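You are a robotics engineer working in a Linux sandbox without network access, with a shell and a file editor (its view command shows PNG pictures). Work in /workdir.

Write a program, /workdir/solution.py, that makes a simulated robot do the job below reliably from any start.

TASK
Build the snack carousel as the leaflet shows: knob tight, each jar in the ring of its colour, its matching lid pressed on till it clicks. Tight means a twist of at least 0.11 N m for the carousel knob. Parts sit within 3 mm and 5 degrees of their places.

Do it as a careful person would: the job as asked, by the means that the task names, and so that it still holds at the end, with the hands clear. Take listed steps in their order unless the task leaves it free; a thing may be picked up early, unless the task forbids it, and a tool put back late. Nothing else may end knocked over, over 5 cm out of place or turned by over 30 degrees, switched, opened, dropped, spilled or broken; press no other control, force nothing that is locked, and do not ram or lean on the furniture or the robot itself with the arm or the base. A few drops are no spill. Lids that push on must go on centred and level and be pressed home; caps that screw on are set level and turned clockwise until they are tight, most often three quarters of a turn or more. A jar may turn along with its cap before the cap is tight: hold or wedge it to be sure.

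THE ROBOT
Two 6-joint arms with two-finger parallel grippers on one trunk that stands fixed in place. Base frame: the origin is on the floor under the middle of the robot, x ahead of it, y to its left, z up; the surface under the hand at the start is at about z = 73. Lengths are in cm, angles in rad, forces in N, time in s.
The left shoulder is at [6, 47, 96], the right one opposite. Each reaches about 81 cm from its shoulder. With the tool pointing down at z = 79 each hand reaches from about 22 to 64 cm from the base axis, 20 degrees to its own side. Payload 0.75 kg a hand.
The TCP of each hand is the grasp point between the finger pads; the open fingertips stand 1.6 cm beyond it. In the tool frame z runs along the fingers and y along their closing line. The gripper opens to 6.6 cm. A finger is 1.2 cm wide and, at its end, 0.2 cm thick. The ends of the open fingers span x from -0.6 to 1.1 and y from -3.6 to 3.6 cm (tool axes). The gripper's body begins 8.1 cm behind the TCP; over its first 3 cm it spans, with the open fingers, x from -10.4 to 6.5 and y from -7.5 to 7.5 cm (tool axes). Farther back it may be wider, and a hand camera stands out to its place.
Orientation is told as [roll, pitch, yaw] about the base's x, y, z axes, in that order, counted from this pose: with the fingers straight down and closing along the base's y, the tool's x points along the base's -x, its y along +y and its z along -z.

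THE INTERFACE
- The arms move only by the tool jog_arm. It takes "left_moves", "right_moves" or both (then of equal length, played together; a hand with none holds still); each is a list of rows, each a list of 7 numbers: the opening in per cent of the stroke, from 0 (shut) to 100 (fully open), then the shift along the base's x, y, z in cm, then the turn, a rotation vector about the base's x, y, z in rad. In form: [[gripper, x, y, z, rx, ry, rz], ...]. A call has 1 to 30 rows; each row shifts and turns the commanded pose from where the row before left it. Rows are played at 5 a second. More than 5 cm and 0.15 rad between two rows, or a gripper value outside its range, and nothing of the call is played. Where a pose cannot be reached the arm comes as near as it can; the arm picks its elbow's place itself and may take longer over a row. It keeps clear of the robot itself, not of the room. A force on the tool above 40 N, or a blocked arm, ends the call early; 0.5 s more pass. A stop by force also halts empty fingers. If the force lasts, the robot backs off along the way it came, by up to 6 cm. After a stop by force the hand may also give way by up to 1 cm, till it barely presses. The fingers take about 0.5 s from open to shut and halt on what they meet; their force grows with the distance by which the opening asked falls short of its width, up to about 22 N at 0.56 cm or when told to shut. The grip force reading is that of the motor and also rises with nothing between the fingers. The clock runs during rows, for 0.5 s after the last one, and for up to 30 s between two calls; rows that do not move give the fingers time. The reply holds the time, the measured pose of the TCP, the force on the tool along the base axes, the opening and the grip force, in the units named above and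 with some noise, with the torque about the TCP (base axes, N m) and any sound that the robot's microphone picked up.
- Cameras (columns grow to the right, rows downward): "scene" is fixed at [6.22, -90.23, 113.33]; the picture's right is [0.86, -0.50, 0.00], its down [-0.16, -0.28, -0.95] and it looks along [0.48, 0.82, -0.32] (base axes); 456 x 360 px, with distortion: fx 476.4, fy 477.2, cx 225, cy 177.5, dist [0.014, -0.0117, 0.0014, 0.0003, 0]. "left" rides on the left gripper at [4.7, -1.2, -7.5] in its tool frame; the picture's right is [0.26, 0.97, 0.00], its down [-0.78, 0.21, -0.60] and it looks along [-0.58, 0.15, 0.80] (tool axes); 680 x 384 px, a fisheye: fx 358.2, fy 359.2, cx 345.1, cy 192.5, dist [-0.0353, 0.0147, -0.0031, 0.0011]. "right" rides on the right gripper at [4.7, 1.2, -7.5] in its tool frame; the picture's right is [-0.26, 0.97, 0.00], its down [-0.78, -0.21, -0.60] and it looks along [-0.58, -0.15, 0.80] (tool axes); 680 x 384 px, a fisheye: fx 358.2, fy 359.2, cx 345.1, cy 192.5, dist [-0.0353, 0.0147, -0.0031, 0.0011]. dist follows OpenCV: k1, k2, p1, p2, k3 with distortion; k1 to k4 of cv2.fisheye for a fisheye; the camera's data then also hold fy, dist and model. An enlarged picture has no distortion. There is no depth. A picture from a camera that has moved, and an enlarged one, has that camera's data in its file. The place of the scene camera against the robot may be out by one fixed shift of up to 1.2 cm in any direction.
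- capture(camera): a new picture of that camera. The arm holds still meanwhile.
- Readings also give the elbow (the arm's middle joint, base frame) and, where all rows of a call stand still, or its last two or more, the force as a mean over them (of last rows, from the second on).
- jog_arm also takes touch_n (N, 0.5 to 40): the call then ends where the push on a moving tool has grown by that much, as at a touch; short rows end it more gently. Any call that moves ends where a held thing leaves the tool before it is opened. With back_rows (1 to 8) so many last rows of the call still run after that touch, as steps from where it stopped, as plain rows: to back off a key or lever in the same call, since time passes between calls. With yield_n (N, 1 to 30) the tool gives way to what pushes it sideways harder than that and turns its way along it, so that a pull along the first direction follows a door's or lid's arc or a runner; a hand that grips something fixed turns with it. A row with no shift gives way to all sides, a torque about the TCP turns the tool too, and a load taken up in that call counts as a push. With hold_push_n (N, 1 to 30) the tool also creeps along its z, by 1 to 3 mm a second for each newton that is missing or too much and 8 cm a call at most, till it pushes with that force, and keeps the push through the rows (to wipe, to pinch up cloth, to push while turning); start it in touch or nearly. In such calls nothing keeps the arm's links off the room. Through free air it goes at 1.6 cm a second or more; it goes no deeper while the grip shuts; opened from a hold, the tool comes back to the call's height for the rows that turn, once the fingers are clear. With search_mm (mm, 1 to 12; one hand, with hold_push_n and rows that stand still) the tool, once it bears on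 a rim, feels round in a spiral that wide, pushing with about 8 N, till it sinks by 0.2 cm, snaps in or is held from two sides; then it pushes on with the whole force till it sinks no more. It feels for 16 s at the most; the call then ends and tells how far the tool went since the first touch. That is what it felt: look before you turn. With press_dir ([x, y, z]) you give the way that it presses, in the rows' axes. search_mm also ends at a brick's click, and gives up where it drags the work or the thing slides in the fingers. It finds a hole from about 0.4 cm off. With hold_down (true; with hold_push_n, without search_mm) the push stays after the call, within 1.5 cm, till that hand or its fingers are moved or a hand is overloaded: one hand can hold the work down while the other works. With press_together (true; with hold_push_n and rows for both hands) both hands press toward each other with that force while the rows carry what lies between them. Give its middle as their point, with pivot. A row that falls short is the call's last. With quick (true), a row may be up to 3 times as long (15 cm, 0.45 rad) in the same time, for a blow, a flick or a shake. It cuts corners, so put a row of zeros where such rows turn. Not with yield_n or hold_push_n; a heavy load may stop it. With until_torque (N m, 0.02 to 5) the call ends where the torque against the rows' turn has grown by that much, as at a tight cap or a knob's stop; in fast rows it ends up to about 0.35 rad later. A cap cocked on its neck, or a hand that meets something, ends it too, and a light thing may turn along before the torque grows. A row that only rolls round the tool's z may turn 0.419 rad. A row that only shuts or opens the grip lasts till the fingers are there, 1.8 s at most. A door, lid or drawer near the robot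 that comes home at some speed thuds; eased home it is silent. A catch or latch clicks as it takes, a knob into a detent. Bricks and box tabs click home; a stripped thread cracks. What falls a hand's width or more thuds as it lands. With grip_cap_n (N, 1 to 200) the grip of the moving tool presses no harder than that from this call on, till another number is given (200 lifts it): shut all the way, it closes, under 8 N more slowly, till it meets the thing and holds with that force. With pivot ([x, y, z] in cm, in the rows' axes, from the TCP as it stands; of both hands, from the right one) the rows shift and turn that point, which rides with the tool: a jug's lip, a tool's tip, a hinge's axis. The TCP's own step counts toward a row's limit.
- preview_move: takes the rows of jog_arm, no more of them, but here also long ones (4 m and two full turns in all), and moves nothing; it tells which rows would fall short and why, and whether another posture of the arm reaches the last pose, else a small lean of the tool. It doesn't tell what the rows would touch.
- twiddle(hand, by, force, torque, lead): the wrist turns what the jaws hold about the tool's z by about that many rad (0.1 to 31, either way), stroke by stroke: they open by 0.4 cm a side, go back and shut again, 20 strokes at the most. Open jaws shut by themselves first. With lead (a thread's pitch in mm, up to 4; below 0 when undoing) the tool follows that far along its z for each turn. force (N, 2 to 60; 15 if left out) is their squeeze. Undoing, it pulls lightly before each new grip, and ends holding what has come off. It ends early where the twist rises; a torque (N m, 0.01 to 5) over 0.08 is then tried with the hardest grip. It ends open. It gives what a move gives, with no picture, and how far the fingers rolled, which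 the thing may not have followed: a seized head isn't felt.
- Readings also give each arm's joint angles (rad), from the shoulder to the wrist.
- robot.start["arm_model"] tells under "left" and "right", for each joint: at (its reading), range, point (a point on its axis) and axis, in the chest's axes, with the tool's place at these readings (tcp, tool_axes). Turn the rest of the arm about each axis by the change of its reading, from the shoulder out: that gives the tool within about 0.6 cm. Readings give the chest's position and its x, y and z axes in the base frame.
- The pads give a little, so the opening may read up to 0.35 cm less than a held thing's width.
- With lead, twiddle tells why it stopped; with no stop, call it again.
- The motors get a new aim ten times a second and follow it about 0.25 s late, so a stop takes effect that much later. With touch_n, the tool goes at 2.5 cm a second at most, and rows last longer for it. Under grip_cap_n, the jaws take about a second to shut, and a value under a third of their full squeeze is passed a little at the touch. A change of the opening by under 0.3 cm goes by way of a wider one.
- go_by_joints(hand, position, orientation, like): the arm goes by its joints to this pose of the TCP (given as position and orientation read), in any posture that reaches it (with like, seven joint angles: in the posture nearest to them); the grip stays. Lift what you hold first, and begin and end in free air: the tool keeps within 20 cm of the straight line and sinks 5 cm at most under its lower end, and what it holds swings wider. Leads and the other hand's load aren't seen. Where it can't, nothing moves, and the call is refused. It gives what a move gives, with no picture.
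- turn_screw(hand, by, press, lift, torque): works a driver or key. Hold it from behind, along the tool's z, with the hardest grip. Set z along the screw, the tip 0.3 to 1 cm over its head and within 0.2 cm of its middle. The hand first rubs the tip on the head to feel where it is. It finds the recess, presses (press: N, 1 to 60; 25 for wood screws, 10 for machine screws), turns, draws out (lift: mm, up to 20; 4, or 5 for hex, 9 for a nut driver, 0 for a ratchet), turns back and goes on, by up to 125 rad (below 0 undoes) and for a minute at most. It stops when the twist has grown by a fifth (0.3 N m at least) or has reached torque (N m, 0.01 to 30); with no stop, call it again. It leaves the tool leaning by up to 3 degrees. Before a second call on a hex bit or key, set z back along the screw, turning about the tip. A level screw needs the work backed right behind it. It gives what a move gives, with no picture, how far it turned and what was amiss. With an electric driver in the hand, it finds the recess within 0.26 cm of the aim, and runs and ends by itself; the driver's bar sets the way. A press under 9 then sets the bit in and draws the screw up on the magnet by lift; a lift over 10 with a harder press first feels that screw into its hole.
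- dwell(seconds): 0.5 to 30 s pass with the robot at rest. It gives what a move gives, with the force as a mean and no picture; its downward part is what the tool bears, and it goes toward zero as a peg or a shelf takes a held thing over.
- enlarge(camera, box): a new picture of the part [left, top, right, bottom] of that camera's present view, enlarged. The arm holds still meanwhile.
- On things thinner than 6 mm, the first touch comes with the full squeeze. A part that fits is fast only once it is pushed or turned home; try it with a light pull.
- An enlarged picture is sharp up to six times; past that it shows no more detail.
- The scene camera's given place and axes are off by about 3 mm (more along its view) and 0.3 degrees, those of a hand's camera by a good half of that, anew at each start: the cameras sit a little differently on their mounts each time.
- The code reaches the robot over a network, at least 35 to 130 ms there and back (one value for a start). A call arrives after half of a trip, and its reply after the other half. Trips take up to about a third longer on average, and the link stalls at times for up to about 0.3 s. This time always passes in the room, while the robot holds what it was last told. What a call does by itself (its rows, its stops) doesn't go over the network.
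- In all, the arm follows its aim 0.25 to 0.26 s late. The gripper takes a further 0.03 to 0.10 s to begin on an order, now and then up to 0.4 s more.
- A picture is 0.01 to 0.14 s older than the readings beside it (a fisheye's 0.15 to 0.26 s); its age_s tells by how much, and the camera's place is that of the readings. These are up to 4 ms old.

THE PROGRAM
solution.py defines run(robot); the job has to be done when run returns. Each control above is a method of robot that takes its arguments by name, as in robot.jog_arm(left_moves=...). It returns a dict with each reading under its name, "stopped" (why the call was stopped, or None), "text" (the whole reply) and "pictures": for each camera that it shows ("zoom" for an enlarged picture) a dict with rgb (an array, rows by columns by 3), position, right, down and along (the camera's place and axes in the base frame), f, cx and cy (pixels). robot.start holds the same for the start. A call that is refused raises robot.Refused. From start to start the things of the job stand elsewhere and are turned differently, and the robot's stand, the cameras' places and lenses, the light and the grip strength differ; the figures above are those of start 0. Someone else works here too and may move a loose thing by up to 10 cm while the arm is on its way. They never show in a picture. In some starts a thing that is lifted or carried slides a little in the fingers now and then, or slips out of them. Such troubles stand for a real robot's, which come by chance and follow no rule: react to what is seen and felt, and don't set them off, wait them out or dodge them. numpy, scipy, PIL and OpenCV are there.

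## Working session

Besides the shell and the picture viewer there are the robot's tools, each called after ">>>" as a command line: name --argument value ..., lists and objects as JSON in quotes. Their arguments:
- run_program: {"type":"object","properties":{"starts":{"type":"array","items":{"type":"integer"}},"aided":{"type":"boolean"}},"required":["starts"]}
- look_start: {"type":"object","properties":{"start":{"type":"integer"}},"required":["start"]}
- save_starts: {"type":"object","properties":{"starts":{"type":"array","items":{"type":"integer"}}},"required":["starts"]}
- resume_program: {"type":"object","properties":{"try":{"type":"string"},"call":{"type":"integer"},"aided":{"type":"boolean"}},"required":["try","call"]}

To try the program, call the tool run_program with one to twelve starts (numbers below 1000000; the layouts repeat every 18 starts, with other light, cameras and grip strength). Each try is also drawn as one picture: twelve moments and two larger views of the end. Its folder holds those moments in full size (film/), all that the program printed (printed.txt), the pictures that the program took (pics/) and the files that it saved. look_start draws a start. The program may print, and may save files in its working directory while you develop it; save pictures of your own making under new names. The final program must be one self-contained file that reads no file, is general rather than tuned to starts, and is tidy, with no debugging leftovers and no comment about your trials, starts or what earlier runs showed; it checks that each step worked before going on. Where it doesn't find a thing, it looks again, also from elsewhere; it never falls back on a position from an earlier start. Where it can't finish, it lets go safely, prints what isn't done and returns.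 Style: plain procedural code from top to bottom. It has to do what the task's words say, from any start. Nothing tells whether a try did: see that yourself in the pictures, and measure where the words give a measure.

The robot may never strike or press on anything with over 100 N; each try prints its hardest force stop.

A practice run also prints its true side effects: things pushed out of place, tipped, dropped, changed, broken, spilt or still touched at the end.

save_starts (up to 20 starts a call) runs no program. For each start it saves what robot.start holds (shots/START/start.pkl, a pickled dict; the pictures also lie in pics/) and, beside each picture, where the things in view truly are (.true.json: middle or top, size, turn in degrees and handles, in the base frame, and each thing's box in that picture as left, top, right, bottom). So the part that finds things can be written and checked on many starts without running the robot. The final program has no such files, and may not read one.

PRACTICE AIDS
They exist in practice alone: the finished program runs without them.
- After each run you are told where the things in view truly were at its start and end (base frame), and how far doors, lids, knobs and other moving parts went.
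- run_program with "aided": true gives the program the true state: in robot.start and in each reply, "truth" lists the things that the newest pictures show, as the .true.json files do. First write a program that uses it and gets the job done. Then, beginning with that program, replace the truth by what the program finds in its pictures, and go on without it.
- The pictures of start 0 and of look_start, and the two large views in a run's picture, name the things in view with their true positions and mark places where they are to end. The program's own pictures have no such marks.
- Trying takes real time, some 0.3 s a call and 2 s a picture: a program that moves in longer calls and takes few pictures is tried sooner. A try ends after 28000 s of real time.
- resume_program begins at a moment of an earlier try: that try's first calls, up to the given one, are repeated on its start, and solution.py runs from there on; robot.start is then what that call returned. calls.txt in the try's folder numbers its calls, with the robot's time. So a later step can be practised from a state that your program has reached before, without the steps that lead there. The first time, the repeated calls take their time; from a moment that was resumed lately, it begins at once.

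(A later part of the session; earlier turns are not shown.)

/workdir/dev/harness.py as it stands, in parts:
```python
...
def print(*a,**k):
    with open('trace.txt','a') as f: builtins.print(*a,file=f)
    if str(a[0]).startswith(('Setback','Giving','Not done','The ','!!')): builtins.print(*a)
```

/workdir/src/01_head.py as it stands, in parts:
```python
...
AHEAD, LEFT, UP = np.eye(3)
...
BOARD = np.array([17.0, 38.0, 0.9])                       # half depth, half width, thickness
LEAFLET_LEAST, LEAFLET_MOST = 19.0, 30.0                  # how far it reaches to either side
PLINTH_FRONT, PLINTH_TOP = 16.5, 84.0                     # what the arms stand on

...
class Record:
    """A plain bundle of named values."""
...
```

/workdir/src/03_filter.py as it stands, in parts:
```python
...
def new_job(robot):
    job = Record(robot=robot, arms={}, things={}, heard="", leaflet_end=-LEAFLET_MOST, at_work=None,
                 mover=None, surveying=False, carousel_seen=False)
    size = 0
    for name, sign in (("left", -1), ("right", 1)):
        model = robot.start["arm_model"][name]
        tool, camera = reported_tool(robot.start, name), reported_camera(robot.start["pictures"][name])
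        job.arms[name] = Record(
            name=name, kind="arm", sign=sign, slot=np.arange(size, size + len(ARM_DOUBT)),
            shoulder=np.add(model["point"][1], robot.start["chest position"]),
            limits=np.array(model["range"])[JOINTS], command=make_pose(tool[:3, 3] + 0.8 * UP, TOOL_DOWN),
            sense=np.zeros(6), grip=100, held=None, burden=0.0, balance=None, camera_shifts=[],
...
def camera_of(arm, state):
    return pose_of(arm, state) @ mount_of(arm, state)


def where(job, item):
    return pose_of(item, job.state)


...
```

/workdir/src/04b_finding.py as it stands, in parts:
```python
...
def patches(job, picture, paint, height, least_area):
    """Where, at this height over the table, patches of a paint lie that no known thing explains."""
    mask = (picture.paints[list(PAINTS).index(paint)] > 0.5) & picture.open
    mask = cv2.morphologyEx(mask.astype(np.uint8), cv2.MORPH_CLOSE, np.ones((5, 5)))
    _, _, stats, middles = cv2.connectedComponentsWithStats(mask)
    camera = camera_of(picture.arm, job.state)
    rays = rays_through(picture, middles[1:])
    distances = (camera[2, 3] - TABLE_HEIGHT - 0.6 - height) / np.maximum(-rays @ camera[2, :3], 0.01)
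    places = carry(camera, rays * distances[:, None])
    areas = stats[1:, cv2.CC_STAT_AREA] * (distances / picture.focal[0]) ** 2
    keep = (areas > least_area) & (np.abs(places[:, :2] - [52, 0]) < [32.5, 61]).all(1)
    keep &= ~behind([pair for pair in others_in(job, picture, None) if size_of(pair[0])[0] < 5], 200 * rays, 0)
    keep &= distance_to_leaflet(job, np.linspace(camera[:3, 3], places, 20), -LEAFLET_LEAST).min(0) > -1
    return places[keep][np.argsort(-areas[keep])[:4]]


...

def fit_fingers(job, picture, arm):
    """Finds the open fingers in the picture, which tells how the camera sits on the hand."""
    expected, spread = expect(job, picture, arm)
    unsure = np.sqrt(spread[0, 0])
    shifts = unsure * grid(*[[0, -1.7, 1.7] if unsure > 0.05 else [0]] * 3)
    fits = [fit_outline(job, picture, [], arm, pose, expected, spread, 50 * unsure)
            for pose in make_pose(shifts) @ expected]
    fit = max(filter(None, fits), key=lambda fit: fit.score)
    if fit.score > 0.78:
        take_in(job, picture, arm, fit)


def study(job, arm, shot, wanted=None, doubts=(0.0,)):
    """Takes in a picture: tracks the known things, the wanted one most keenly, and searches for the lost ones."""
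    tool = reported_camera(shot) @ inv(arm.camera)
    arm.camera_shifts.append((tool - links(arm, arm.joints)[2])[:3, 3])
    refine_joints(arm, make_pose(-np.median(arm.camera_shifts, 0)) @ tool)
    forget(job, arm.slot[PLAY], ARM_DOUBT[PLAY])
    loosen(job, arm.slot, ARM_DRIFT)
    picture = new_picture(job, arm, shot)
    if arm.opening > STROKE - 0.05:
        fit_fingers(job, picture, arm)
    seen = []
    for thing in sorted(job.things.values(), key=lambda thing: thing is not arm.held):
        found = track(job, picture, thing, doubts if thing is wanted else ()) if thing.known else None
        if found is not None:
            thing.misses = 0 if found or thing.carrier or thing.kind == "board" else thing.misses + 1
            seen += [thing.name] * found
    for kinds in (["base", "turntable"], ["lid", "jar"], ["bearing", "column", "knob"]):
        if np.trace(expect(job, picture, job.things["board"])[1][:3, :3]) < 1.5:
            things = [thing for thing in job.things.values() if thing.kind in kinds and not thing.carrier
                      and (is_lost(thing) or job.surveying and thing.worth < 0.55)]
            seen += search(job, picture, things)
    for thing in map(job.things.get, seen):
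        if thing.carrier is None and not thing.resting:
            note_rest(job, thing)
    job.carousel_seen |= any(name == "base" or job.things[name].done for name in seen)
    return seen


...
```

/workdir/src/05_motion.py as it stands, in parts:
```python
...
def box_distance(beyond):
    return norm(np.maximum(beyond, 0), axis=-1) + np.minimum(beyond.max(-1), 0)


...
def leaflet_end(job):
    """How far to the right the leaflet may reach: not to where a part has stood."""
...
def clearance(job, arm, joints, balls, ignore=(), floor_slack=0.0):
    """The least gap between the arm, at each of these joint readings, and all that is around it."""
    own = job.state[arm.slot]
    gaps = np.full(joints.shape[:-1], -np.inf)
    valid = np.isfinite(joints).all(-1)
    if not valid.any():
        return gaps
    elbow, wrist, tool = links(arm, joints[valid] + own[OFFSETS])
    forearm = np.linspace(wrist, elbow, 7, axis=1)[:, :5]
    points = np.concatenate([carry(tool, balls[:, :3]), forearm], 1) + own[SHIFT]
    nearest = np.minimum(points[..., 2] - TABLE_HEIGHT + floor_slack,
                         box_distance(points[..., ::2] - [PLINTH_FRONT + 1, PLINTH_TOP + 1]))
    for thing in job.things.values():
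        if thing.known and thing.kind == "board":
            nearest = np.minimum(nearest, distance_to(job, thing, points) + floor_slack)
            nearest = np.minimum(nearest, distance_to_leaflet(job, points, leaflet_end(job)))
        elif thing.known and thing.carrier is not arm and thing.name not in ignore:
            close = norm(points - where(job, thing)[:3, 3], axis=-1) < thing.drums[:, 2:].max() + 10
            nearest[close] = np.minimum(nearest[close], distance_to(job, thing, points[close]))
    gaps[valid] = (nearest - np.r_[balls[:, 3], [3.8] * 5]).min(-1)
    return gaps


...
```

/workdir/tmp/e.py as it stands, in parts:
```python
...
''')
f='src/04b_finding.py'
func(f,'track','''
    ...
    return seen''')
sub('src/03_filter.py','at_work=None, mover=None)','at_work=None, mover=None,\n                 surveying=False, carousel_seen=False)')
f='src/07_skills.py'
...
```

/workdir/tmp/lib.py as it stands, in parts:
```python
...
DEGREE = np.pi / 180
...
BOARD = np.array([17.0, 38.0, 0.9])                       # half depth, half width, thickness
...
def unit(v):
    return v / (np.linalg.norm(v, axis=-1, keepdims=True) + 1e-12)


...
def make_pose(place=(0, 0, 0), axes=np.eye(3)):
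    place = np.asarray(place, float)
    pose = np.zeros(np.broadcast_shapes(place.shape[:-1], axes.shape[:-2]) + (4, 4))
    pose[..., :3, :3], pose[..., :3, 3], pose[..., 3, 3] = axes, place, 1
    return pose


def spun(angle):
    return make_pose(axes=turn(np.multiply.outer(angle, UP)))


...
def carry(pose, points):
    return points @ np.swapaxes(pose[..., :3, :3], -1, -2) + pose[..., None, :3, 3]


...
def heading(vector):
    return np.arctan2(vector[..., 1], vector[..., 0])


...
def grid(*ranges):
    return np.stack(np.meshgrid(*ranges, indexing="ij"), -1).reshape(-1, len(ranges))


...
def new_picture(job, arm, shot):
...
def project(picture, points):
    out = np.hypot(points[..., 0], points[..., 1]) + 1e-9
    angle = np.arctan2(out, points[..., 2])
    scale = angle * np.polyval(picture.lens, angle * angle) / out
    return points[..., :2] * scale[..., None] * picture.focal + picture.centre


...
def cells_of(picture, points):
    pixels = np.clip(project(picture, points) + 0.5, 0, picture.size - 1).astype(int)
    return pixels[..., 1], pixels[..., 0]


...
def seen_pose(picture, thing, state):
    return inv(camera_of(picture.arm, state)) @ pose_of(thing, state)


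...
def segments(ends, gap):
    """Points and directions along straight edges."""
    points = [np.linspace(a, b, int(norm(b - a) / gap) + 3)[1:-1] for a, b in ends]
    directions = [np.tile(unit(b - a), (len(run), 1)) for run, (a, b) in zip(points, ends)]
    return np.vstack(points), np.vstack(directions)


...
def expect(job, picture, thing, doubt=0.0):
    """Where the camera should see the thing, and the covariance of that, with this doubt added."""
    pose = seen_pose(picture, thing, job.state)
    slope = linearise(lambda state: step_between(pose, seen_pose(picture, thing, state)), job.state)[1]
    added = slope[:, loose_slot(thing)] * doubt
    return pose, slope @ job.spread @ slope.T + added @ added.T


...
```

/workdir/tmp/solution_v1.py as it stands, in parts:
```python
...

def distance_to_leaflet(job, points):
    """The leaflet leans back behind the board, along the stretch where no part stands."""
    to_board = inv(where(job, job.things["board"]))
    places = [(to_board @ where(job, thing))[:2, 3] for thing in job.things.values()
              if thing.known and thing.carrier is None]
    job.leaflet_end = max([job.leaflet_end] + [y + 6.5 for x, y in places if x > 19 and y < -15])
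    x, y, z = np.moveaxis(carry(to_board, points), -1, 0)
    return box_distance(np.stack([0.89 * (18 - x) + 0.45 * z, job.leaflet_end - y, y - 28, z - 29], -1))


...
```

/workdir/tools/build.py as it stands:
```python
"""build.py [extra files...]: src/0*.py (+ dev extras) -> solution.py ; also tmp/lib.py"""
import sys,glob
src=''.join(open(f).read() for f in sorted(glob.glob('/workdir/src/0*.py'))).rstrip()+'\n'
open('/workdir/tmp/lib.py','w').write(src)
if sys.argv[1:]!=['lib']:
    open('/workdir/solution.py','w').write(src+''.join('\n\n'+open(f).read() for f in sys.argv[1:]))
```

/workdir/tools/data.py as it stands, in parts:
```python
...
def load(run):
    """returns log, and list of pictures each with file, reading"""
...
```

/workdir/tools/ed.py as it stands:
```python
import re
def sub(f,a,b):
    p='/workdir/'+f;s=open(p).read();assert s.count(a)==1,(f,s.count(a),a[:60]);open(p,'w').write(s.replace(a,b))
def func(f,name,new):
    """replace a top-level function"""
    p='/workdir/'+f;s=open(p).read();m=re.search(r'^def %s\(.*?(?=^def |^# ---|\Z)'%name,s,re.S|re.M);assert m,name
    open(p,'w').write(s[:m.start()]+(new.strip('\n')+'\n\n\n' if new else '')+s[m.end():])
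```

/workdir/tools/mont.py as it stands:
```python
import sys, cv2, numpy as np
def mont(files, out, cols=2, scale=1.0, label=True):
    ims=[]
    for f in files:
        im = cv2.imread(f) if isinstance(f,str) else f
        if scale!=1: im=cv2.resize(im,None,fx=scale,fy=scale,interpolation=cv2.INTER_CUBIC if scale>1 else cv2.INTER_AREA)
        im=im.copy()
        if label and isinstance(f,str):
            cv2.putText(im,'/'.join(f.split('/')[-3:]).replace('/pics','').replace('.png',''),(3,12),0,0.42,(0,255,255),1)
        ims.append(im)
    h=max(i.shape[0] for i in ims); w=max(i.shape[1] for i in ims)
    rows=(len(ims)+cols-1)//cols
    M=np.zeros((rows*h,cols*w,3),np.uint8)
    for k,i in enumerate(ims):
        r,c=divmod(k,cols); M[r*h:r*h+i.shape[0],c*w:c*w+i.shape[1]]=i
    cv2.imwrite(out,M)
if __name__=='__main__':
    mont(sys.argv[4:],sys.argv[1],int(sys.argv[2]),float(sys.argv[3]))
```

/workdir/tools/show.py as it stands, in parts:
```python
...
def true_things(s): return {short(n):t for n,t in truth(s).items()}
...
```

```bash
cd /workdir && cat tools/dev.py tools/data.py | head -60; python3 tools/build.py lib; cd tools; OMP_NUM_THREADS=1 python3 - <<'E'
from show import *
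for run in ['020_start2','021_start7','029_start113']:
    L=pickle.load(open(f'/workdir/runs/{run}/log.pkl','rb'))
    for i,(n,k,r) in enumerate(L):
        if r.get('stopped') and 'force' not in r['stopped'][:60]:
            h='left' if 'left_moves' in k else 'right'
            prev=[x for _,_,x in L[:i] if 'left_position' in x]
            print(run,i,r['stopped'][:150],len(k[h+'_moves']),prev[-2]['time_s'],prev[-1]['time_s'],r['time_s'],prev[-1][h+'_position'],r[h+'_position'])
E
grep -A8 "slipped" ../runs/029_start113/trace.txt | cut -c1-170
```

```text
import pickle, time, atexit, numpy as np
class Rec:
    """records all calls of a run"""
    def __init__(self, robot):
        self.r=robot; self.start=robot.start; self.Refused=robot.Refused
        self.log=[('start',{},self.strip(robot.start))]
    def strip(self,r):
        r=dict(r); r['pictures']={k:{a:b for a,b in p.items() if a!='rgb'} for k,p in r.get('pictures',{}).items()}
        return r
    def __getattr__(self,n):
        f=getattr(self.r,n)
        def g(**k):
            r=f(**k); self.log.append((n,k,self.strip(r)))
            for p in r.get('pictures',{}).values(): p['call']=len(self.log)-1
            return r
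        return g
    def dump(self): pickle.dump(self.log,open('log.pkl','wb'))
class Record:
    def __init__(self, **values): self.__dict__.update(values)
import pickle,glob,json,os,cv2,numpy as np
def truth(s):
    T={}
    for c in ('scene','left','right'):
        for t in json.load(open(f'/workdir/shots/{s%18}/pics/000_{c}.true.json'))['things']: T[t['name']]=t
    return T
def load(run):
    """returns log, and list of pictures each with file, reading"""
    log=pickle.load(open(run+'/log.pkl','rb'))
    files=sorted((f for f in glob.glob(run+'/pics/*.png') if not os.path.basename(f).startswith('000_')),key=lambda f:int(os.path.basename(f).split('_')[0]))
    pics=[];last=log[0][2]
    for i,(n,k,r) in enumerate(log):
        if 'left_position' in r: last=r
        if i==0: continue
        for c,p in r['pictures'].items():
            p=dict(p); p.update(file=files[len(pics)],reading=last,hand=k.get('camera'),call=i,truth=r.get('truth')); pics.append(p)
    return log,pics
def rgb(p): return cv2.imread(p['file'])[:,:,::-1].copy()
020_start2 29 stopped in row 8 (left hand): the held thing left the tool; the commanded pose is now the measured one 23 63.8 65.3 67.6 [42.75, 29.79, 79.34] [44.0, 25.79, 88.87]
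021_start7 376 stopped in row 9 (right hand): the held thing left the tool; the commanded pose is now the measured one 24 691.1 692.7 695.0 [56.32, -16.32, 81.42] [53.59, -12.49, 92.4]
029_start113 392 stopped in row 10 (right hand): the held thing left the tool; the commanded pose is now the measured one 18 782.6 784.1 786.9 [41.25, -25.15, 81.16] [43.29, -15.51, 89.07]
Setback: the blue jar slipped out of the fingers.
> recover @392
> view_carousel @393 right
  look 396 r bo tu reja yeja grja puja co kn | miss ['blue jar']
> advance @396 
  look 398 r bo tu grli blli puli yeja co kn blja | miss []
> take @398 right blue jar [-30.   5.]
  look 400 r bo reli grli blli puli reja blja | miss []
  look 402 r bo reli grli blli puli reja blja | miss []
```

```bash
cd /workdir/tools; OMP_NUM_THREADS=1 python3 - <<'E'
from show import *
import glob
for f in sorted(glob.glob('/workdir/runs/*/log.pkl')):
    L=pickle.load(open(f,'rb'));s=int(f.split('start')[1].split('/')[0])
    T=[(i,t) for i,(n,k,r) in enumerate(L) for t in r.get('truth',[]) if 'leaf' in t['name'] and n=='capture']
    B=[t for i,(n,k,r) in enumerate(L) for t in r.get('truth',[]) if 'board' in t['name']]
    if T and B: print(f.split('/')[3],s%18,len(T),[i for i,_ in T][:5],{k:v for k,v in T[0][1].items() if k not in('box','name')},B[0]['centre'])
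E
```

```text
017_start0 0 1 [28] {'centre': [75.0, 6.3, 86.3], 'size': [42.0, 19.3, 26.5], 'yaw': -85.0, 'tilt': 0, 'foot_top_z': [73.0, 99.5]} [43.5, 0.0, 73.4]
018_start0 0 9 [2, 4, 12, 22, 24] {'centre': [75.0, 6.3, 86.3], 'size': [42.0, 19.3, 26.5], 'yaw': -85.0, 'tilt': 0, 'foot_top_z': [73.0, 99.5]} [43.5, 0.0, 73.4]
019_start0 0 1 [24] {'centre': [75.0, 6.3, 86.3], 'size': [42.0, 19.3, 26.5], 'yaw': -85.0, 'tilt': 0, 'foot_top_z': [73.0, 99.5]} [43.6, 0.0, 73.4]
020_start2 2 1 [19] {'centre': [68.4, 12.7, 86.3], 'size': [42.0, 19.3, 26.5], 'yaw': -87.0, 'tilt': 0, 'foot_top_z': [73.0, 99.5]} [38.5, 5.0, 73.4]
020_start5 5 2 [438, 440] {'centre': [75.7, 3.5, 86.3], 'size': [42.0, 19.3, 26.5], 'yaw': -88.0, 'tilt': 0, 'foot_top_z': [73.0, 99.5]} [43.5, 0.0, 73.4]
021_start12 12 2 [468, 470] {'centre': [79.6, 14.6, 86.3], 'size': [42.0, 19.3, 26.5], 'yaw': -95.0, 'tilt': 0, 'foot_top_z': [73.0, 99.5]} [48.5, 5.0, 73.4]
021_start2 2 1 [19] {'centre': [68.4, 12.7, 86.3], 'size': [42.0, 19.3, 26.5], 'yaw': -87.0, 'tilt': 0, 'foot_top_z': [73.0, 99.5]} [38.5, 5.0, 73.4]
021_start7 7 5 [301, 384, 386, 438, 440] {'centre': [76.0, -1.8, 86.3], 'size': [42.0, 19.3, 26.5], 'yaw': -83.0, 'tilt': 0, 'foot_top_z': [73.0, 99.5]} [43.5, 0.0, 73.4]
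022_start1 1 67 [19, 23, 25, 59, 61] {'centre': [72.2, 4.8, 86.3], 'size': [42.0, 19.3, 26.5], 'yaw': -91.0, 'tilt': 0, 'foot_top_z': [73.0, 99.5]} [43.5, 0.0, 73.4]
022_start2 2 1 [19] {'centre': [68.4, 12.7, 86.3], 'size': [42.0, 19.3, 26.5], 'yaw': -87.0, 'tilt': 0, 'foot_top_z': [73.0, 99.5]} [38.5, 5.0, 73.4]
022_start3 3 3 [549, 551, 553] {'centre': [81.4, 1.6, 86.3], 'size': [42.0, 19.3, 26.5], 'yaw': -84.0, 'tilt': 0, 'foot_top_z': [73.0, 99.5]} [48.5, 0.0, 73.4]
022_start6 6 3 [553, 555, 557] {'centre': [78.5, 5.9, 86.3], 'size': [42.0, 19.3, 26.5], 'yaw': -88.0, 'tilt': 0, 'foot_top_z': [73.0, 99.5]} [48.5, 5.0, 73.4]
023_start14 14 18 [31, 33, 46, 54, 56] {'centre': [79.4, 0.1, 86.3], 'size': [42.0, 19.3, 26.5], 'yaw': -91.0, 'tilt': 0, 'foot_top_z': [73.0, 99.5]} [48.5, 5.0, 73.4]
023_start17 17 3 [386, 388, 390] {'centre': [80.7, 4.0, 86.3], 'size': [42.0, 19.3, 26.5], 'yaw': -85.0, 'tilt': 0, 'foot_top_z': [73.0, 99.5]} [48.5, 5.0, 73.4]
023_start8 8 5 [476, 478, 480, 608, 610] {'centre': [73.7, 2.3, 86.3], 'size': [42.0, 19.3, 26.5], 'yaw': -93.0, 'tilt': 0, 'foot_top_z': [73.0, 99.5]} [43.5, 0.0, 73.4]
025_start0 0 3 [362, 364, 366] {'centre': [75.0, 6.3, 86.3], 'size': [42.0, 19.3, 26.5], 'yaw': -85.0, 'tilt': 0, 'foot_top_z': [73.0, 99.5]} [43.5, 0.0, 73.4]
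025_start10 10 3 [19, 69, 118] {'centre': [72.3, 8.3, 86.3], 'size': [42.0, 19.3, 26.5], 'yaw': -90.0, 'tilt': 0, 'foot_top_z': [73.0, 99.5]} [43.5, 0.0, 73.4]
025_start15 15 11 [23, 31, 39, 156, 158] {'centre': [76.0, 6.4, 86.3], 'size': [42.0, 19.3, 26.5], 'yaw': -95.0, 'tilt': 0, 'foot_top_z': [73.0, 99.5]} [43.5, 0.0, 73.4]
026_start15 15 3 [28, 35, 37] {'centre': [76.0, 6.4, 86.3], 'size': [42.0, 19.3, 26.5], 'yaw': -95.0, 'tilt': 0, 'foot_top_z': [73.0, 99.5]} [43.5, 0.0, 73.4]
028_start10 10 15 [3, 6, 8, 15, 24] {'centre': [72.3, 8.3, 86.3], 'size': [42.0, 19.3, 26.5], 'yaw': -90.0, 'tilt': 0, 'foot_top_z': [73.0, 99.5]} [43.5, 0.0, 73.4]
029_start103 13 6 [330, 332, 361, 363, 544] {'centre': [75.3, -7.0, 86.3], 'size': [42.0, 19.3, 26.5], 'yaw': -83.0, 'tilt': 0, 'foot_top_z': [73.0, 99.5]} [43.5, 0.0, 73.4]
029_start105 15 4 [404, 406, 408, 460] {'centre': [76.0, 6.4, 86.3], 'size': [42.0, 19.3, 26.5], 'yaw': -95.0, 'tilt': 0, 'foot_top_z': [73.0, 99.5]} [43.5, 0.0, 73.4]
029_start111 3 3 [481, 483, 485] {'centre': [81.4, 1.6, 86.3], 'size': [42.0, 19.3, 26.5], 'yaw': -84.0, 'tilt': 0, 'foot_top_z': [73.0, 99.5]} [48.5, 0.0, 73.4]
029_start113 5 3 [462, 464, 466] {'centre': [75.7, 3.5, 86.3], 'size': [42.0, 19.3, 26.5], 'yaw': -88.0, 'tilt': 0, 'foot_top_z': [73.0, 99.5]} [43.5, 0.0, 73.4]
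029_start115 7 2 [392, 394] {'centre': [76.0, -1.8, 86.3], 'size': [42.0, 19.3, 26.5], 'yaw': -83.0, 'tilt': 0, 'foot_top_z': [73.0, 99.5]} [43.5, 0.0, 73.4]
030_start105 15 1 [263] {'centre': [76.0, 6.4, 86.3], 'size': [42.0, 19.3, 26.5], 'yaw': -95.0, 'tilt': 0, 'foot_top_z': [73.0, 99.5]} [43.5, 0.0, 73.4]
031_start105 15 1 [198] {'centre': [76.1, 6.4, 86.3], 'size': [42.0, 19.3, 26.5], 'yaw': -95.0, 'tilt': 0, 'foot_top_z': [73.0, 99.5]} [43.5, 0.0, 73.4]
```

```bash
cd /workdir/tools; cat > leaf_test.py <<'E'
from show import *
import glob,os,re
import __main__; __main__.Record=Record
class U(pickle.Unpickler):
    def find_class(s,m,n): return Record if n=='Record' else super().find_class(m,n)
def ld(f): return U(open(f,'rb')).load()
TR={0:(75,6.3,-85),2:(68.4,12.7,-87),5:(75.7,3.5,-88),12:(79.6,14.6,-95),7:(76,-1.8,-83),1:(72.2,4.8,-91),3:(81.4,1.6,-84),6:(78.5,5.9,-88),14:(79.4,.1,-91),17:(80.7,4,-85),8:(73.7,2.3,-93),10:(72.3,8.3,-90),15:(76,6.4,-95),13:(75.3,-7,-83)}
def true_leaf(s):
    x,y,a=TR[s%18];a=(a+90)*DEGREE;b=true_things(s)['board']['centre']
    return np.array([x-9.65*np.cos(a)-b[0],y-9.65*np.sin(a)-b[1],a])
def shots(run):
    N=sorted(int(re.findall(r'shot(\d+)',f)[0]) for f in glob.glob(f'/workdir/runs/{run}/jobs/shot*.pkl'));return N
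if __name__=='__main__':
    ims=[]
    for run in sys.argv[1:]:
        s=int(run.split('start')[1]);N=shots(run);end=ld(f'/workdir/runs/{run}/jobs/at{N[10]}.pkl')
        for k in (2,3,8):
            job=ld(f'/workdir/runs/{run}/jobs/at{N[k]}.pkl');name,shot,*_=ld(f'/workdir/runs/{run}/jobs/shot{N[k]}.pkl');arm=job.arms[name]
            pic=new_picture(job,arm,shot);t=true_leaf(s);T=where(job,job.things['board'])@make_pose([t[0],t[1],-.9])@spun(t[2])
            c=np.array([[13.4,-21,26.5],[0,-21,0],[0,21,0],[13.4,21,26.5]]);P=segments(list(zip(c,c[1:])),1.5)[0]
            im=shot['rgb'][:,:,::-1].copy()
            for u in project(pic,carry(inv(camera_of(arm,job.state))@T,P)): cv2.circle(im,tuple(np.round(u).astype(int)),1,(255,0,255),-1)
            f=f'/workdir/tmp/lf{len(ims)}.png';cv2.imwrite(f,im);ims.append(f)
    os.system('python3 mont.py /workdir/tmp/a.png 3 0.75 '+' '.join(ims))
E
OMP_NUM_THREADS=1 python3 leaf_test.py 029_start115 021_start12 022_start1 023_start14
```

```text
(no output)
```

View /workdir/tmp/a.png

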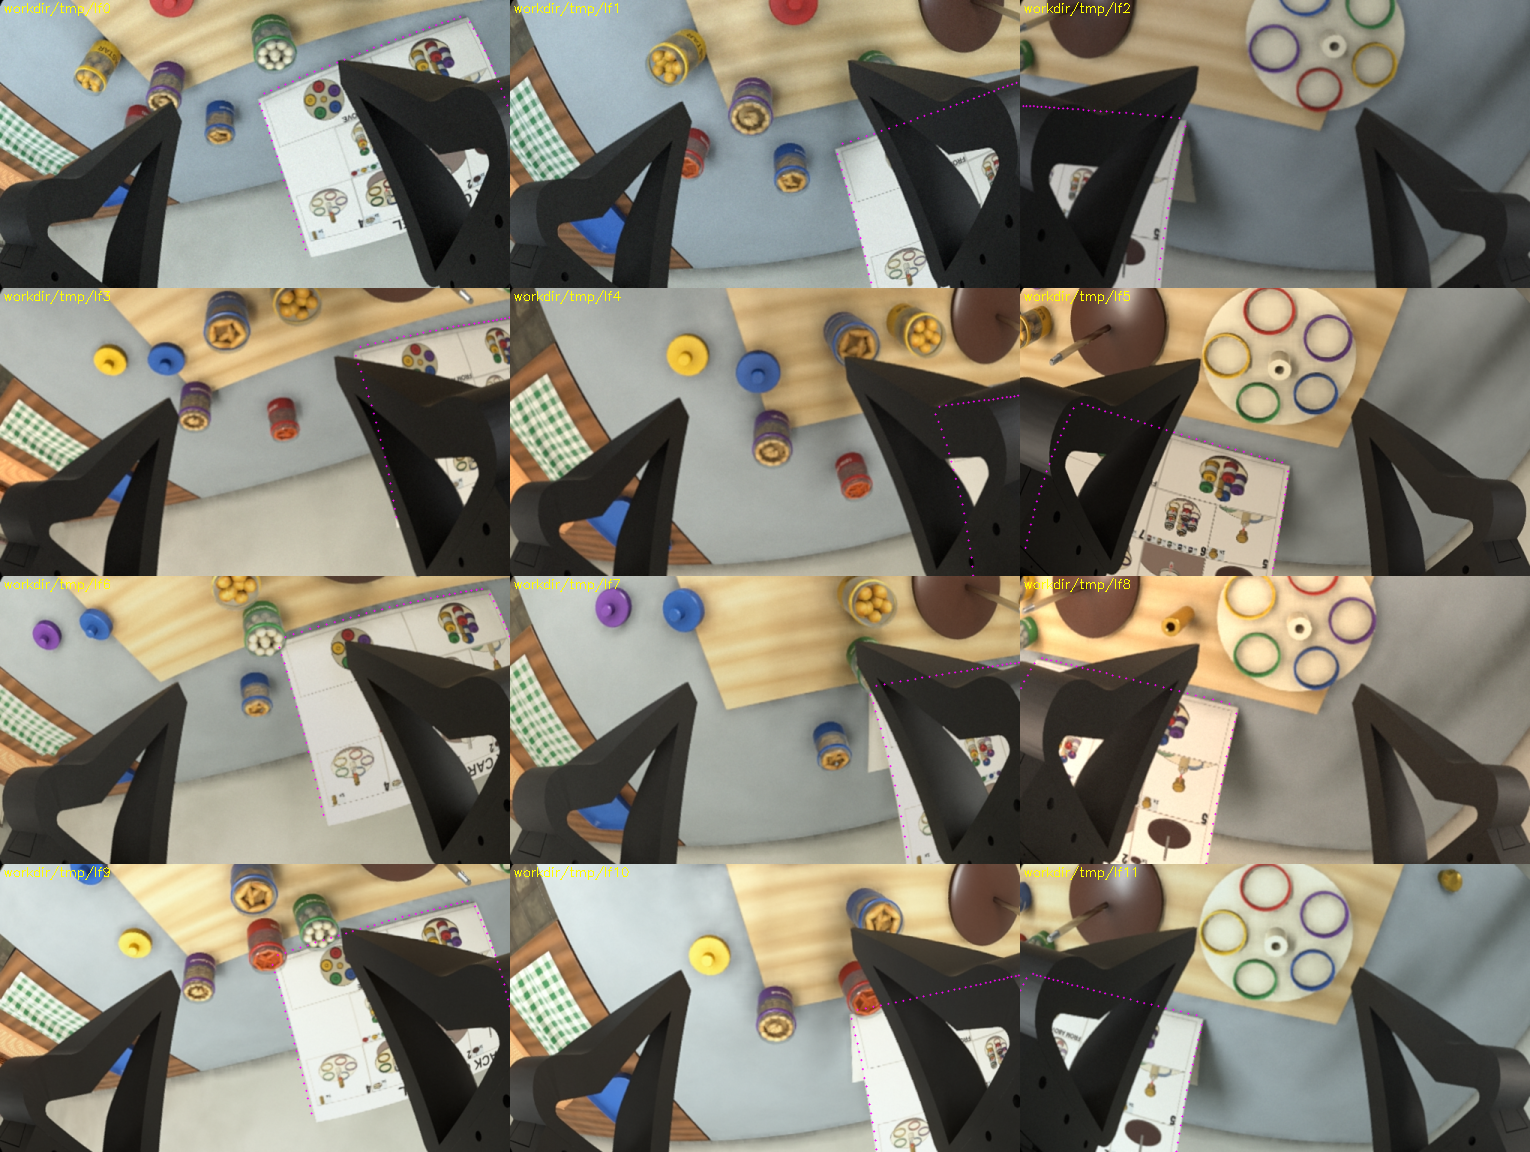

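```bash
cd /workdir/tools; cat > leaf_fit.py <<'E'
from leaf_test import *
LEAFLET=np.array([[13.4, -21, 26.5], [0, -21, 0], [0, 21, 0], [13.4, 21, 26.5]])
def fit_leaflet(job, picture):
    stands = grid(np.arange(18, 26, 0.3), np.arange(-13, 13, 0.5), [-BOARD[2]], np.arange(-0.16, 0.17, 0.02))
    poses = where(job, job.things["board"]) @ make_pose(stands[:, :3]) @ spun(stands[:, 3])
    rim, along = segments(list(zip(LEAFLET, LEAFLET[1:])), 2)
    inward = np.cross(along, unit(np.cross(*np.diff(LEAFLET[:3], axis=0))))*-1
    inner, outer = (cells_of(picture, carry(inv(camera_of(picture.arm, job.state)) @ poses, rim + side * inward))
                    for side in (0.35, -0.35))
    contrast = np.clip(5 * (picture.value[inner] - picture.value[outer]) / (picture.value[inner] + 0.01), -1, 1)
    scores = (contrast * (picture.open[inner] & picture.open[outer])).sum(1)
    return stands[scores.argmax()][[0,1,3]],scores.max(),scores[norm(stands[:,:2]-stands[scores.argmax(),:2],axis=1)>2].max()
for d in sorted(glob.glob('/workdir/runs/02[12359]_start*')):
    run=os.path.basename(d);s=int(run.split('start')[1]);N=shots(run)
    if s%18 not in TR: continue
    out=[]
    for k in (2,3,8):
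        job=ld(f'{d}/jobs/at{N[k]}.pkl');name,shot,*_=ld(f'{d}/jobs/shot{N[k]}.pkl');arm=job.arms[name]
        pic=new_picture(job,arm,shot);t0=time.time();p,sc,sc2=fit_leaflet(job,pic);out.append('%s %4.1f %4.1f'%(np.array2string((p-true_leaf(s))*[1,1,57],formatter={'float':'{:5.1f}'.format}),sc,sc2))
    print(f'{run:14}',' | '.join(out),'%.1fs'%(time.time()-t0))
E
OMP_NUM_THREADS=1 python3 leaf_fit.py
```

```text
021_start12    [ -0.2  -9.9  -0.7] 20.5 20.2 | [  1.9 -13.9  -4.1]  5.1  4.9 | [  0.4   0.1  -0.7] 21.0 13.5 0.4s
021_start2     [  0.7  -0.2  -0.7] 19.4 15.9 | [  1.0 -12.2  -0.7] 11.0 10.0 | [  0.1   0.3  -0.7] 24.1 16.9 0.3s
021_start3     [  0.4  -0.1   0.9] 27.6 15.6 | [ -0.5  -0.6   3.2] 15.0 14.0 | [ -5.0   2.9  -3.7] 15.0 12.8 0.3s
021_start7     [  0.5  -0.0   1.0] 41.6 22.7 | [  0.2  -0.5   2.2] 15.0 14.0 | [ -0.4   0.5   1.0] 13.0 13.0 0.4s
022_start1     [  0.4   0.0   1.0] 37.4 23.7 | [  4.9   1.0  -2.4] 10.9 10.7 | [  0.4   0.5  -0.1] 18.2 13.7 0.3s
022_start2     [  0.4  -0.2   0.4] 19.3 16.2 | [  0.7 -12.2  -1.8] 10.6 10.2 | [  0.1   0.3  -0.7] 23.2 16.2 0.4s
022_start3     [  0.4  -0.1   0.9] 28.8 15.0 | [ -0.5  -0.6   3.2] 15.0 14.0 | [ -4.4   2.4  -2.5] 14.9 12.1 0.3s
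022_start6     [  0.3   0.4  -0.8] 32.2 23.7 | [ -1.8  -0.6   1.4] 11.6 11.0 | [ -0.9   0.4  -4.3] 16.0 16.0 0.4s
023_start14    [  1.2  -0.3   2.1] 25.5 17.9 | [ -0.6  -0.8   4.4] 10.6  9.5 | [  0.3  -0.3   1.0] 14.9 13.2 0.3s
023_start17    [  0.5  -0.2   0.7] 33.3 17.6 | [  1.1  -0.2  -1.6] 13.2 12.4 | [ -0.4   0.3  -2.7] 15.0 15.0 0.4s
023_start8     [  0.4   0.2   0.7] 41.0 23.5 | [  0.4  -0.8   6.4]  9.7  9.6 | [ -0.2   0.2  -1.6] 15.6 14.0 0.4s
025_start0     [  0.6   0.0   0.7] 36.0 22.3 | [ -2.4 -14.5 -14.1]  4.5  4.1 | [  0.0   0.0  -0.4] 16.0 14.1 0.4s
025_start10    [  0.7   0.2  -1.1] 36.7 23.4 | [  0.7 -13.8   1.1]  6.6  6.2 | [  0.7   0.2  -0.0] 17.9 13.7 0.4s
025_start15    [  0.5   0.3  -0.7] 36.5 24.2 | [ -2.5  -7.7  13.0]  5.4  5.1 | [  0.2   0.8  -3.0] 17.7 14.4 0.3s
029_start103   [  0.3   0.2  -0.1] 39.9 22.4 | [ -0.3  -0.3   2.2] 17.1 14.3 | [ -2.4   2.7 -14.9]  5.0  3.8 0.3s
029_start105   [  0.5   0.3  -0.7] 35.8 23.9 | [ -3.7  -7.7   8.4]  4.8  4.3 | [ -0.4   0.8  -4.1] 17.0 17.0 0.3s
029_start111   [  0.7  -0.1   0.9] 29.3 15.8 | [  0.1  -0.1   0.9] 15.0 13.4 | [ -5.3   2.9  -4.8] 14.0 13.2 0.3s
029_start113   [  0.5   0.3  -0.8] 37.9 23.6 | [ -4.0  -1.2   0.3]  9.0  8.9 | [ -0.1   0.3  -2.0] 17.0 15.9 0.4s
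029_start115   [  0.5  -0.0   1.0] 39.2 21.8 | [  0.2  -0.5   2.2] 15.4 14.2 | [ -4.9   1.0  -1.3] 13.4 13.0 0.3s
```

```bash
cd /workdir/tools; cat > leaf_fit.py <<'E'
from leaf_test import *
LEAFLET=np.array([[13.4, -21, 26.5], [0, -21, 0], [0, 21, 0], [13.4, 21, 26.5]])
stands = grid(np.arange(18, 26, 0.3), np.arange(-13, 13, 0.5), [-BOARD[2]], np.arange(-0.16, 0.17, 0.02))
def votes(job, picture):
    poses = where(job, job.things["board"]) @ make_pose(stands[:, :3]) @ spun(stands[:, 3])
    rim, along = segments(list(zip(LEAFLET, LEAFLET[1:])), 2)
    inward = np.cross(along, unit(np.cross(*np.diff(LEAFLET[:3], axis=0))))*-1
    inner, outer = (cells_of(picture, carry(inv(camera_of(picture.arm, job.state)) @ poses, rim + side * inward))
                    for side in (0.35, -0.35))
    contrast = np.clip(5 * (picture.value[inner] - picture.value[outer]) / (picture.value[inner] + 0.01), -1, 1)
    return (contrast * (picture.open[inner] & picture.open[outer])).sum(1)
for d in sorted(glob.glob('/workdir/runs/02[12359]_start*')):
    run=os.path.basename(d);s=int(run.split('start')[1]);N=shots(run)
    scores=0
    for k in range(10):
        job=ld(f'{d}/jobs/at{N[k]}.pkl');name,shot,*_=ld(f'{d}/jobs/shot{N[k]}.pkl');arm=job.arms[name]
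        scores+=votes(job,new_picture(job,arm,shot))
    p=stands[scores.argmax()][[0,1,3]]
    print(f'{run:14}',p*[1,1,57],(p-true_leaf(s))*[1,1,57] if s%18 in TR else '','%.0f %.0f'%(scores.max(),scores[norm(stands[:,:2]-p[:2],axis=1)>2].max()))
E
OMP_NUM_THREADS=1 python3 leaf_fit.py
```

```text
021_start12    [22.2  10.5  -4.56] [0.71 0.06 0.41] 112 90
021_start2     [20.7   7.5   2.28] [ 0.44  0.31 -0.7 ] 130 82
021_start3     [23.7  0.5  5.7] [ 0.4  -0.09 -0.27] 129 80
021_start7     [23.7  -3.    6.84] [ 0.78 -0.02 -0.12] 172 88
022_start1     [19.5  5.  -0. ] [0.45 0.03 0.99] 134 86
022_start2     [20.7   7.5   2.28] [ 0.44  0.31 -0.7 ] 131 81
022_start3     [23.7   0.5   6.84] [ 0.4  -0.09  0.87] 131 78
022_start6     [21.    0.5   2.28] [ 0.64 -0.06  0.29] 135 74
023_start14    [22.2 -5.  -0. ] [ 0.95 -0.27  0.99] 127 71
023_start17    [23.1  -2.    4.56] [ 0.51 -0.16 -0.41] 163 82
023_start4     [22.2   6.   -3.42]  121 91
023_start8     [21.3   2.5  -2.28] [ 0.74 -0.31  0.7 ] 145 88
025_start0     [22.5  5.5  5.7] [0.61 0.04 0.73] 137 81
025_start10    [19.8  8.5 -0. ] [ 0.65  0.2  -0.  ] 144 89
025_start15    [23.7   7.   -4.56] [ 0.81 -0.24  0.41] 143 91
029_start103   [22.8  -8.    6.84] [ 0.58  0.18 -0.12] 147 83
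029_start105   [23.4  7.5 -5.7] [ 0.51  0.26 -0.73] 139 91
029_start111   [23.7  0.5  5.7] [ 0.4  -0.09 -0.27] 128 77
029_start112   [21.9   6.5  -4.56]  126 88
029_start113   [23.4   3.    2.28] [ 0.84 -0.16  0.29] 152 88
029_start115   [23.7  -3.    7.98] [ 0.78 -0.02  1.02] 173 90
```

```bash
cd /workdir && cp -r src tmp/src_v3 && cd tools && python3 - <<'E'
from ed import *
sub('src/01_head.py','''LEAFLET_LEAST, LEAFLET_MOST = 19.0, 30.0                  # how far it reaches to either side
''','''LEAFLET = np.array([13.4, 21.0, 26.5])                    # from the middle of its foot to an upper corner
''')
sub('src/03_filter.py','''    job = Record(robot=robot, arms={}, things={}, heard="", leaflet_end=-LEAFLET_MOST, at_work=None,
                 mover=None, surveying=False, carousel_seen=False)
''','''    job = Record(robot=robot, arms={}, things={}, heard="", at_work=None, mover=None, surveying=False,
                 carousel_seen=False, leaflet=make_pose([BOARD[0] + 1.5, 2, 0]), leaflet_votes=0)
''')
func('src/05_motion.py','leaflet_end','')
func('src/05_motion.py','distance_to_leaflet','''
def distance_to_leaflet(job, points):
    """The leaflet leans back behind the board. It is given more room toward its top."""
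    x, y, z = np.moveaxis(carry(inv(where(job, job.things["board"]) @ job.leaflet), points), -1, 0)
    return box_distance(np.stack([0.42 * z - 0.9 * (x + 0.5), np.abs(y) - LEAFLET[1] - 1, z - LEAFLET[2] - 3], -1))
''')
sub('src/05_motion.py','distance_to_leaflet(job, points, leaflet_end(job))','distance_to_leaflet(job, points)')
sub('src/04b_finding.py','places, 20), -LEAFLET_LEAST)','places, 20))')
sub('src/04b_finding.py','def fit_fingers(','''def note_leaflet(job, picture):
    """Votes for each place of the leaflet behind the board by how much brighter it is within its edges than beyond."""
    stands = grid(BOARD[0] + np.arange(1, 9, 0.3), np.arange(-13, 13, 0.5), [-BOARD[2]], np.arange(-0.16, 0.17, 0.02))
    poses = make_pose(stands[:, :3]) @ spun(stands[:, 3])
    corners = LEAFLET * [[1, -1, 1], [0, -1, 0], [0, 1, 0], [1, 1, 1]]
    rim, along = segments(list(zip(corners, corners[1:])), 2)
    inward = 0.35 * np.cross(along, unit(np.cross(LEAFLET, LEFT)))
    seen = seen_pose(picture, job.things["board"], job.state) @ poses
    within, beyond = (cells_of(picture, carry(seen, points)) for points in (rim + inward, rim - inward))
    contrast = np.clip(5 - 5 * (picture.value[beyond] + 0.01) / (picture.value[within] + 0.01), -1, 1)
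    job.leaflet_votes += (contrast * picture.open[within] * picture.open[beyond]).sum(1)
    if job.leaflet_votes.max() > len(rim):
        job.leaflet = poses[job.leaflet_votes.argmax()]


def fit_fingers(''')
sub('src/04b_finding.py','''    for kinds in (["base", "turntable"], ["lid", "jar"], ["bearing", "column", "knob"]):
        if np.trace(expect(job, picture, job.things["board"])[1][:3, :3]) < 1.5:
''','''    if np.trace(expect(job, picture, job.things["board"])[1][:3, :3]) < 1.5:
        if job.surveying:
            note_leaflet(job, picture)
        for kinds in (["base", "turntable"], ["lid", "jar"], ["bearing", "column", "knob"]):
''')
E
python3 build.py lib
cat > leaf_fit2.py <<'E'
from leaf_test import *
for d in sorted(glob.glob('/workdir/runs/02[12359]_start*')):
    run=os.path.basename(d);s=int(run.split('start')[1]);N=shots(run)
    v=0;L=make_pose([18.5,2,0]);out=[]
    for k in range(10):
        job=ld(f'{d}/jobs/at{N[k]}.pkl');name,shot,*_=ld(f'{d}/jobs/shot{N[k]}.pkl');arm=job.arms[name]
        job.leaflet_votes=v;job.leaflet=L;note_leaflet(job,new_picture(job,arm,shot));v=job.leaflet_votes;L=job.leaflet
        out.append('%3.0f:%4.1f,%5.1f,%2.0f'%(v.max(),L[0,3],L[1,3],heading(L[:3,0])/DEGREE))
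    print(f'{run:13}',*[out[k] for k in (1,2,3,5,8,9)],sep=' | ')
E
OMP_NUM_THREADS=1 python3 leaf_fit2.py
```

```text
021_start12   |  28:18.5,  2.0, 0 |  46:18.5,  2.0, 0 |  46:18.5,  2.0, 0 |  46:18.5,  2.0, 0 |  95:22.2, 10.5,-5 | 112:22.2, 10.5,-5
021_start2    |  28:18.5,  2.0, 0 |  47:18.5,  2.0, 0 |  56:21.0,  7.0, 2 |  56:21.0,  7.0, 2 | 109:20.7,  7.5, 2 | 130:20.7,  7.5, 2
021_start3    |  37:18.5,  2.0, 0 |  64:23.7,  1.0, 5 |  77:23.7,  0.5, 7 |  97:23.7,  0.5, 6 | 104:23.7,  0.5, 7 | 129:23.7,  0.5, 6
021_start7    |  43:18.5,  2.0, 0 |  84:23.4, -3.0, 8 |  99:23.4, -3.0, 8 | 116:23.4, -3.0, 8 | 142:23.7, -3.0, 8 | 172:23.7, -3.0, 7
022_start1    |  36:18.5,  2.0, 0 |  73:19.5,  5.0,-0 |  81:19.5,  5.0,-0 |  82:19.8,  4.5,-0 | 112:19.5,  5.0,-0 | 134:19.5,  5.0,-0
022_start2    |  29:18.5,  2.0, 0 |  47:18.5,  2.0, 0 |  56:21.0,  7.5, 1 |  56:21.0,  7.5, 1 | 112:20.7,  7.5, 2 | 131:20.7,  7.5, 2
022_start3    |  37:18.5,  2.0, 0 |  65:23.7,  1.0, 5 |  76:23.7,  0.5, 7 |  95:23.7,  0.5, 7 | 107:23.7,  0.5, 7 | 131:23.7,  0.5, 7
022_start6    |  34:18.5,  2.0, 0 |  63:21.0,  0.5, 2 |  73:21.0,  0.5, 2 |  77:21.0,  0.5, 2 | 115:21.0,  0.5, 2 | 135:21.0,  0.5, 2
023_start14   |  31:18.5,  2.0, 0 |  55:22.2, -4.5,-1 |  63:21.9, -4.5,-1 |  76:22.2, -4.5,-1 | 109:22.2, -5.0,-0 | 127:22.2, -5.0,-0
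023_start17   |  41:18.5,  2.0, 0 |  70:22.8, -2.0, 5 |  83:22.8, -2.0, 5 | 101:23.1, -2.0, 5 | 139:23.1, -2.0, 5 | 163:23.1, -2.0, 5
023_start4    |  32:18.5,  2.0, 0 |  59:22.2,  6.0,-3 |  59:22.2,  6.0,-3 |  59:22.2,  6.0,-3 |  99:22.2,  6.0,-3 | 121:22.2,  6.0,-3
023_start8    |  35:18.5,  2.0, 0 |  72:21.0,  3.0,-2 |  78:21.0,  3.0,-2 |  86:21.3,  2.5,-2 | 118:21.3,  2.5,-2 | 145:21.3,  2.5,-2
025_start0    |  38:18.5,  2.0, 0 |  74:22.5,  5.5, 6 |  73:22.5,  5.5, 6 |  73:22.5,  5.5, 6 | 115:22.5,  5.5, 6 | 137:22.5,  5.5, 6
025_start10   |  39:18.5,  2.0, 0 |  75:19.8,  8.5,-0 |  78:19.8,  8.5,-0 |  78:19.8,  8.5,-0 | 125:19.8,  8.5,-0 | 144:19.8,  8.5,-0
025_start15   |  39:18.5,  2.0, 0 |  75:23.4,  7.5,-5 |  75:23.4,  7.5,-5 |  75:23.4,  7.0,-5 | 120:23.7,  7.5,-5 | 143:23.7,  7.0,-5
029_start103  |  36:18.5,  2.0, 0 |  75:22.8, -8.0, 7 |  92:22.8, -8.0, 7 | 111:22.8, -8.0, 7 | 122:22.8, -8.0, 7 | 147:22.8, -8.0, 7
029_start105  |  40:18.5,  2.0, 0 |  75:23.4,  7.5,-5 |  75:23.4,  7.5,-5 |  75:23.4,  7.5,-5 | 117:23.7,  7.5,-6 | 139:23.4,  7.5,-6
029_start111  |  36:18.5,  2.0, 0 |  63:23.7,  1.0, 6 |  73:23.7,  0.5, 6 |  92:23.7,  0.5, 6 | 102:23.7,  0.5, 6 | 128:23.7,  0.5, 6
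029_start112  |  32:18.5,  2.0, 0 |  61:21.9,  6.5,-5 |  61:21.9,  6.5,-5 |  61:21.9,  6.5,-5 | 106:21.9,  6.5,-5 | 126:21.9,  6.5,-5
029_start113  |  34:18.5,  2.0, 0 |  68:23.4,  3.0, 2 |  76:23.4,  3.0, 2 |  81:23.4,  3.0, 2 | 128:23.4,  3.0, 2 | 152:23.4,  3.0, 2
029_start115  |  44:18.5,  2.0, 0 |  82:23.7, -3.0, 8 |  96:23.7, -3.0, 8 | 116:23.7, -3.0, 8 | 144:23.7, -3.0, 8 | 173:23.7, -3.0, 8
```

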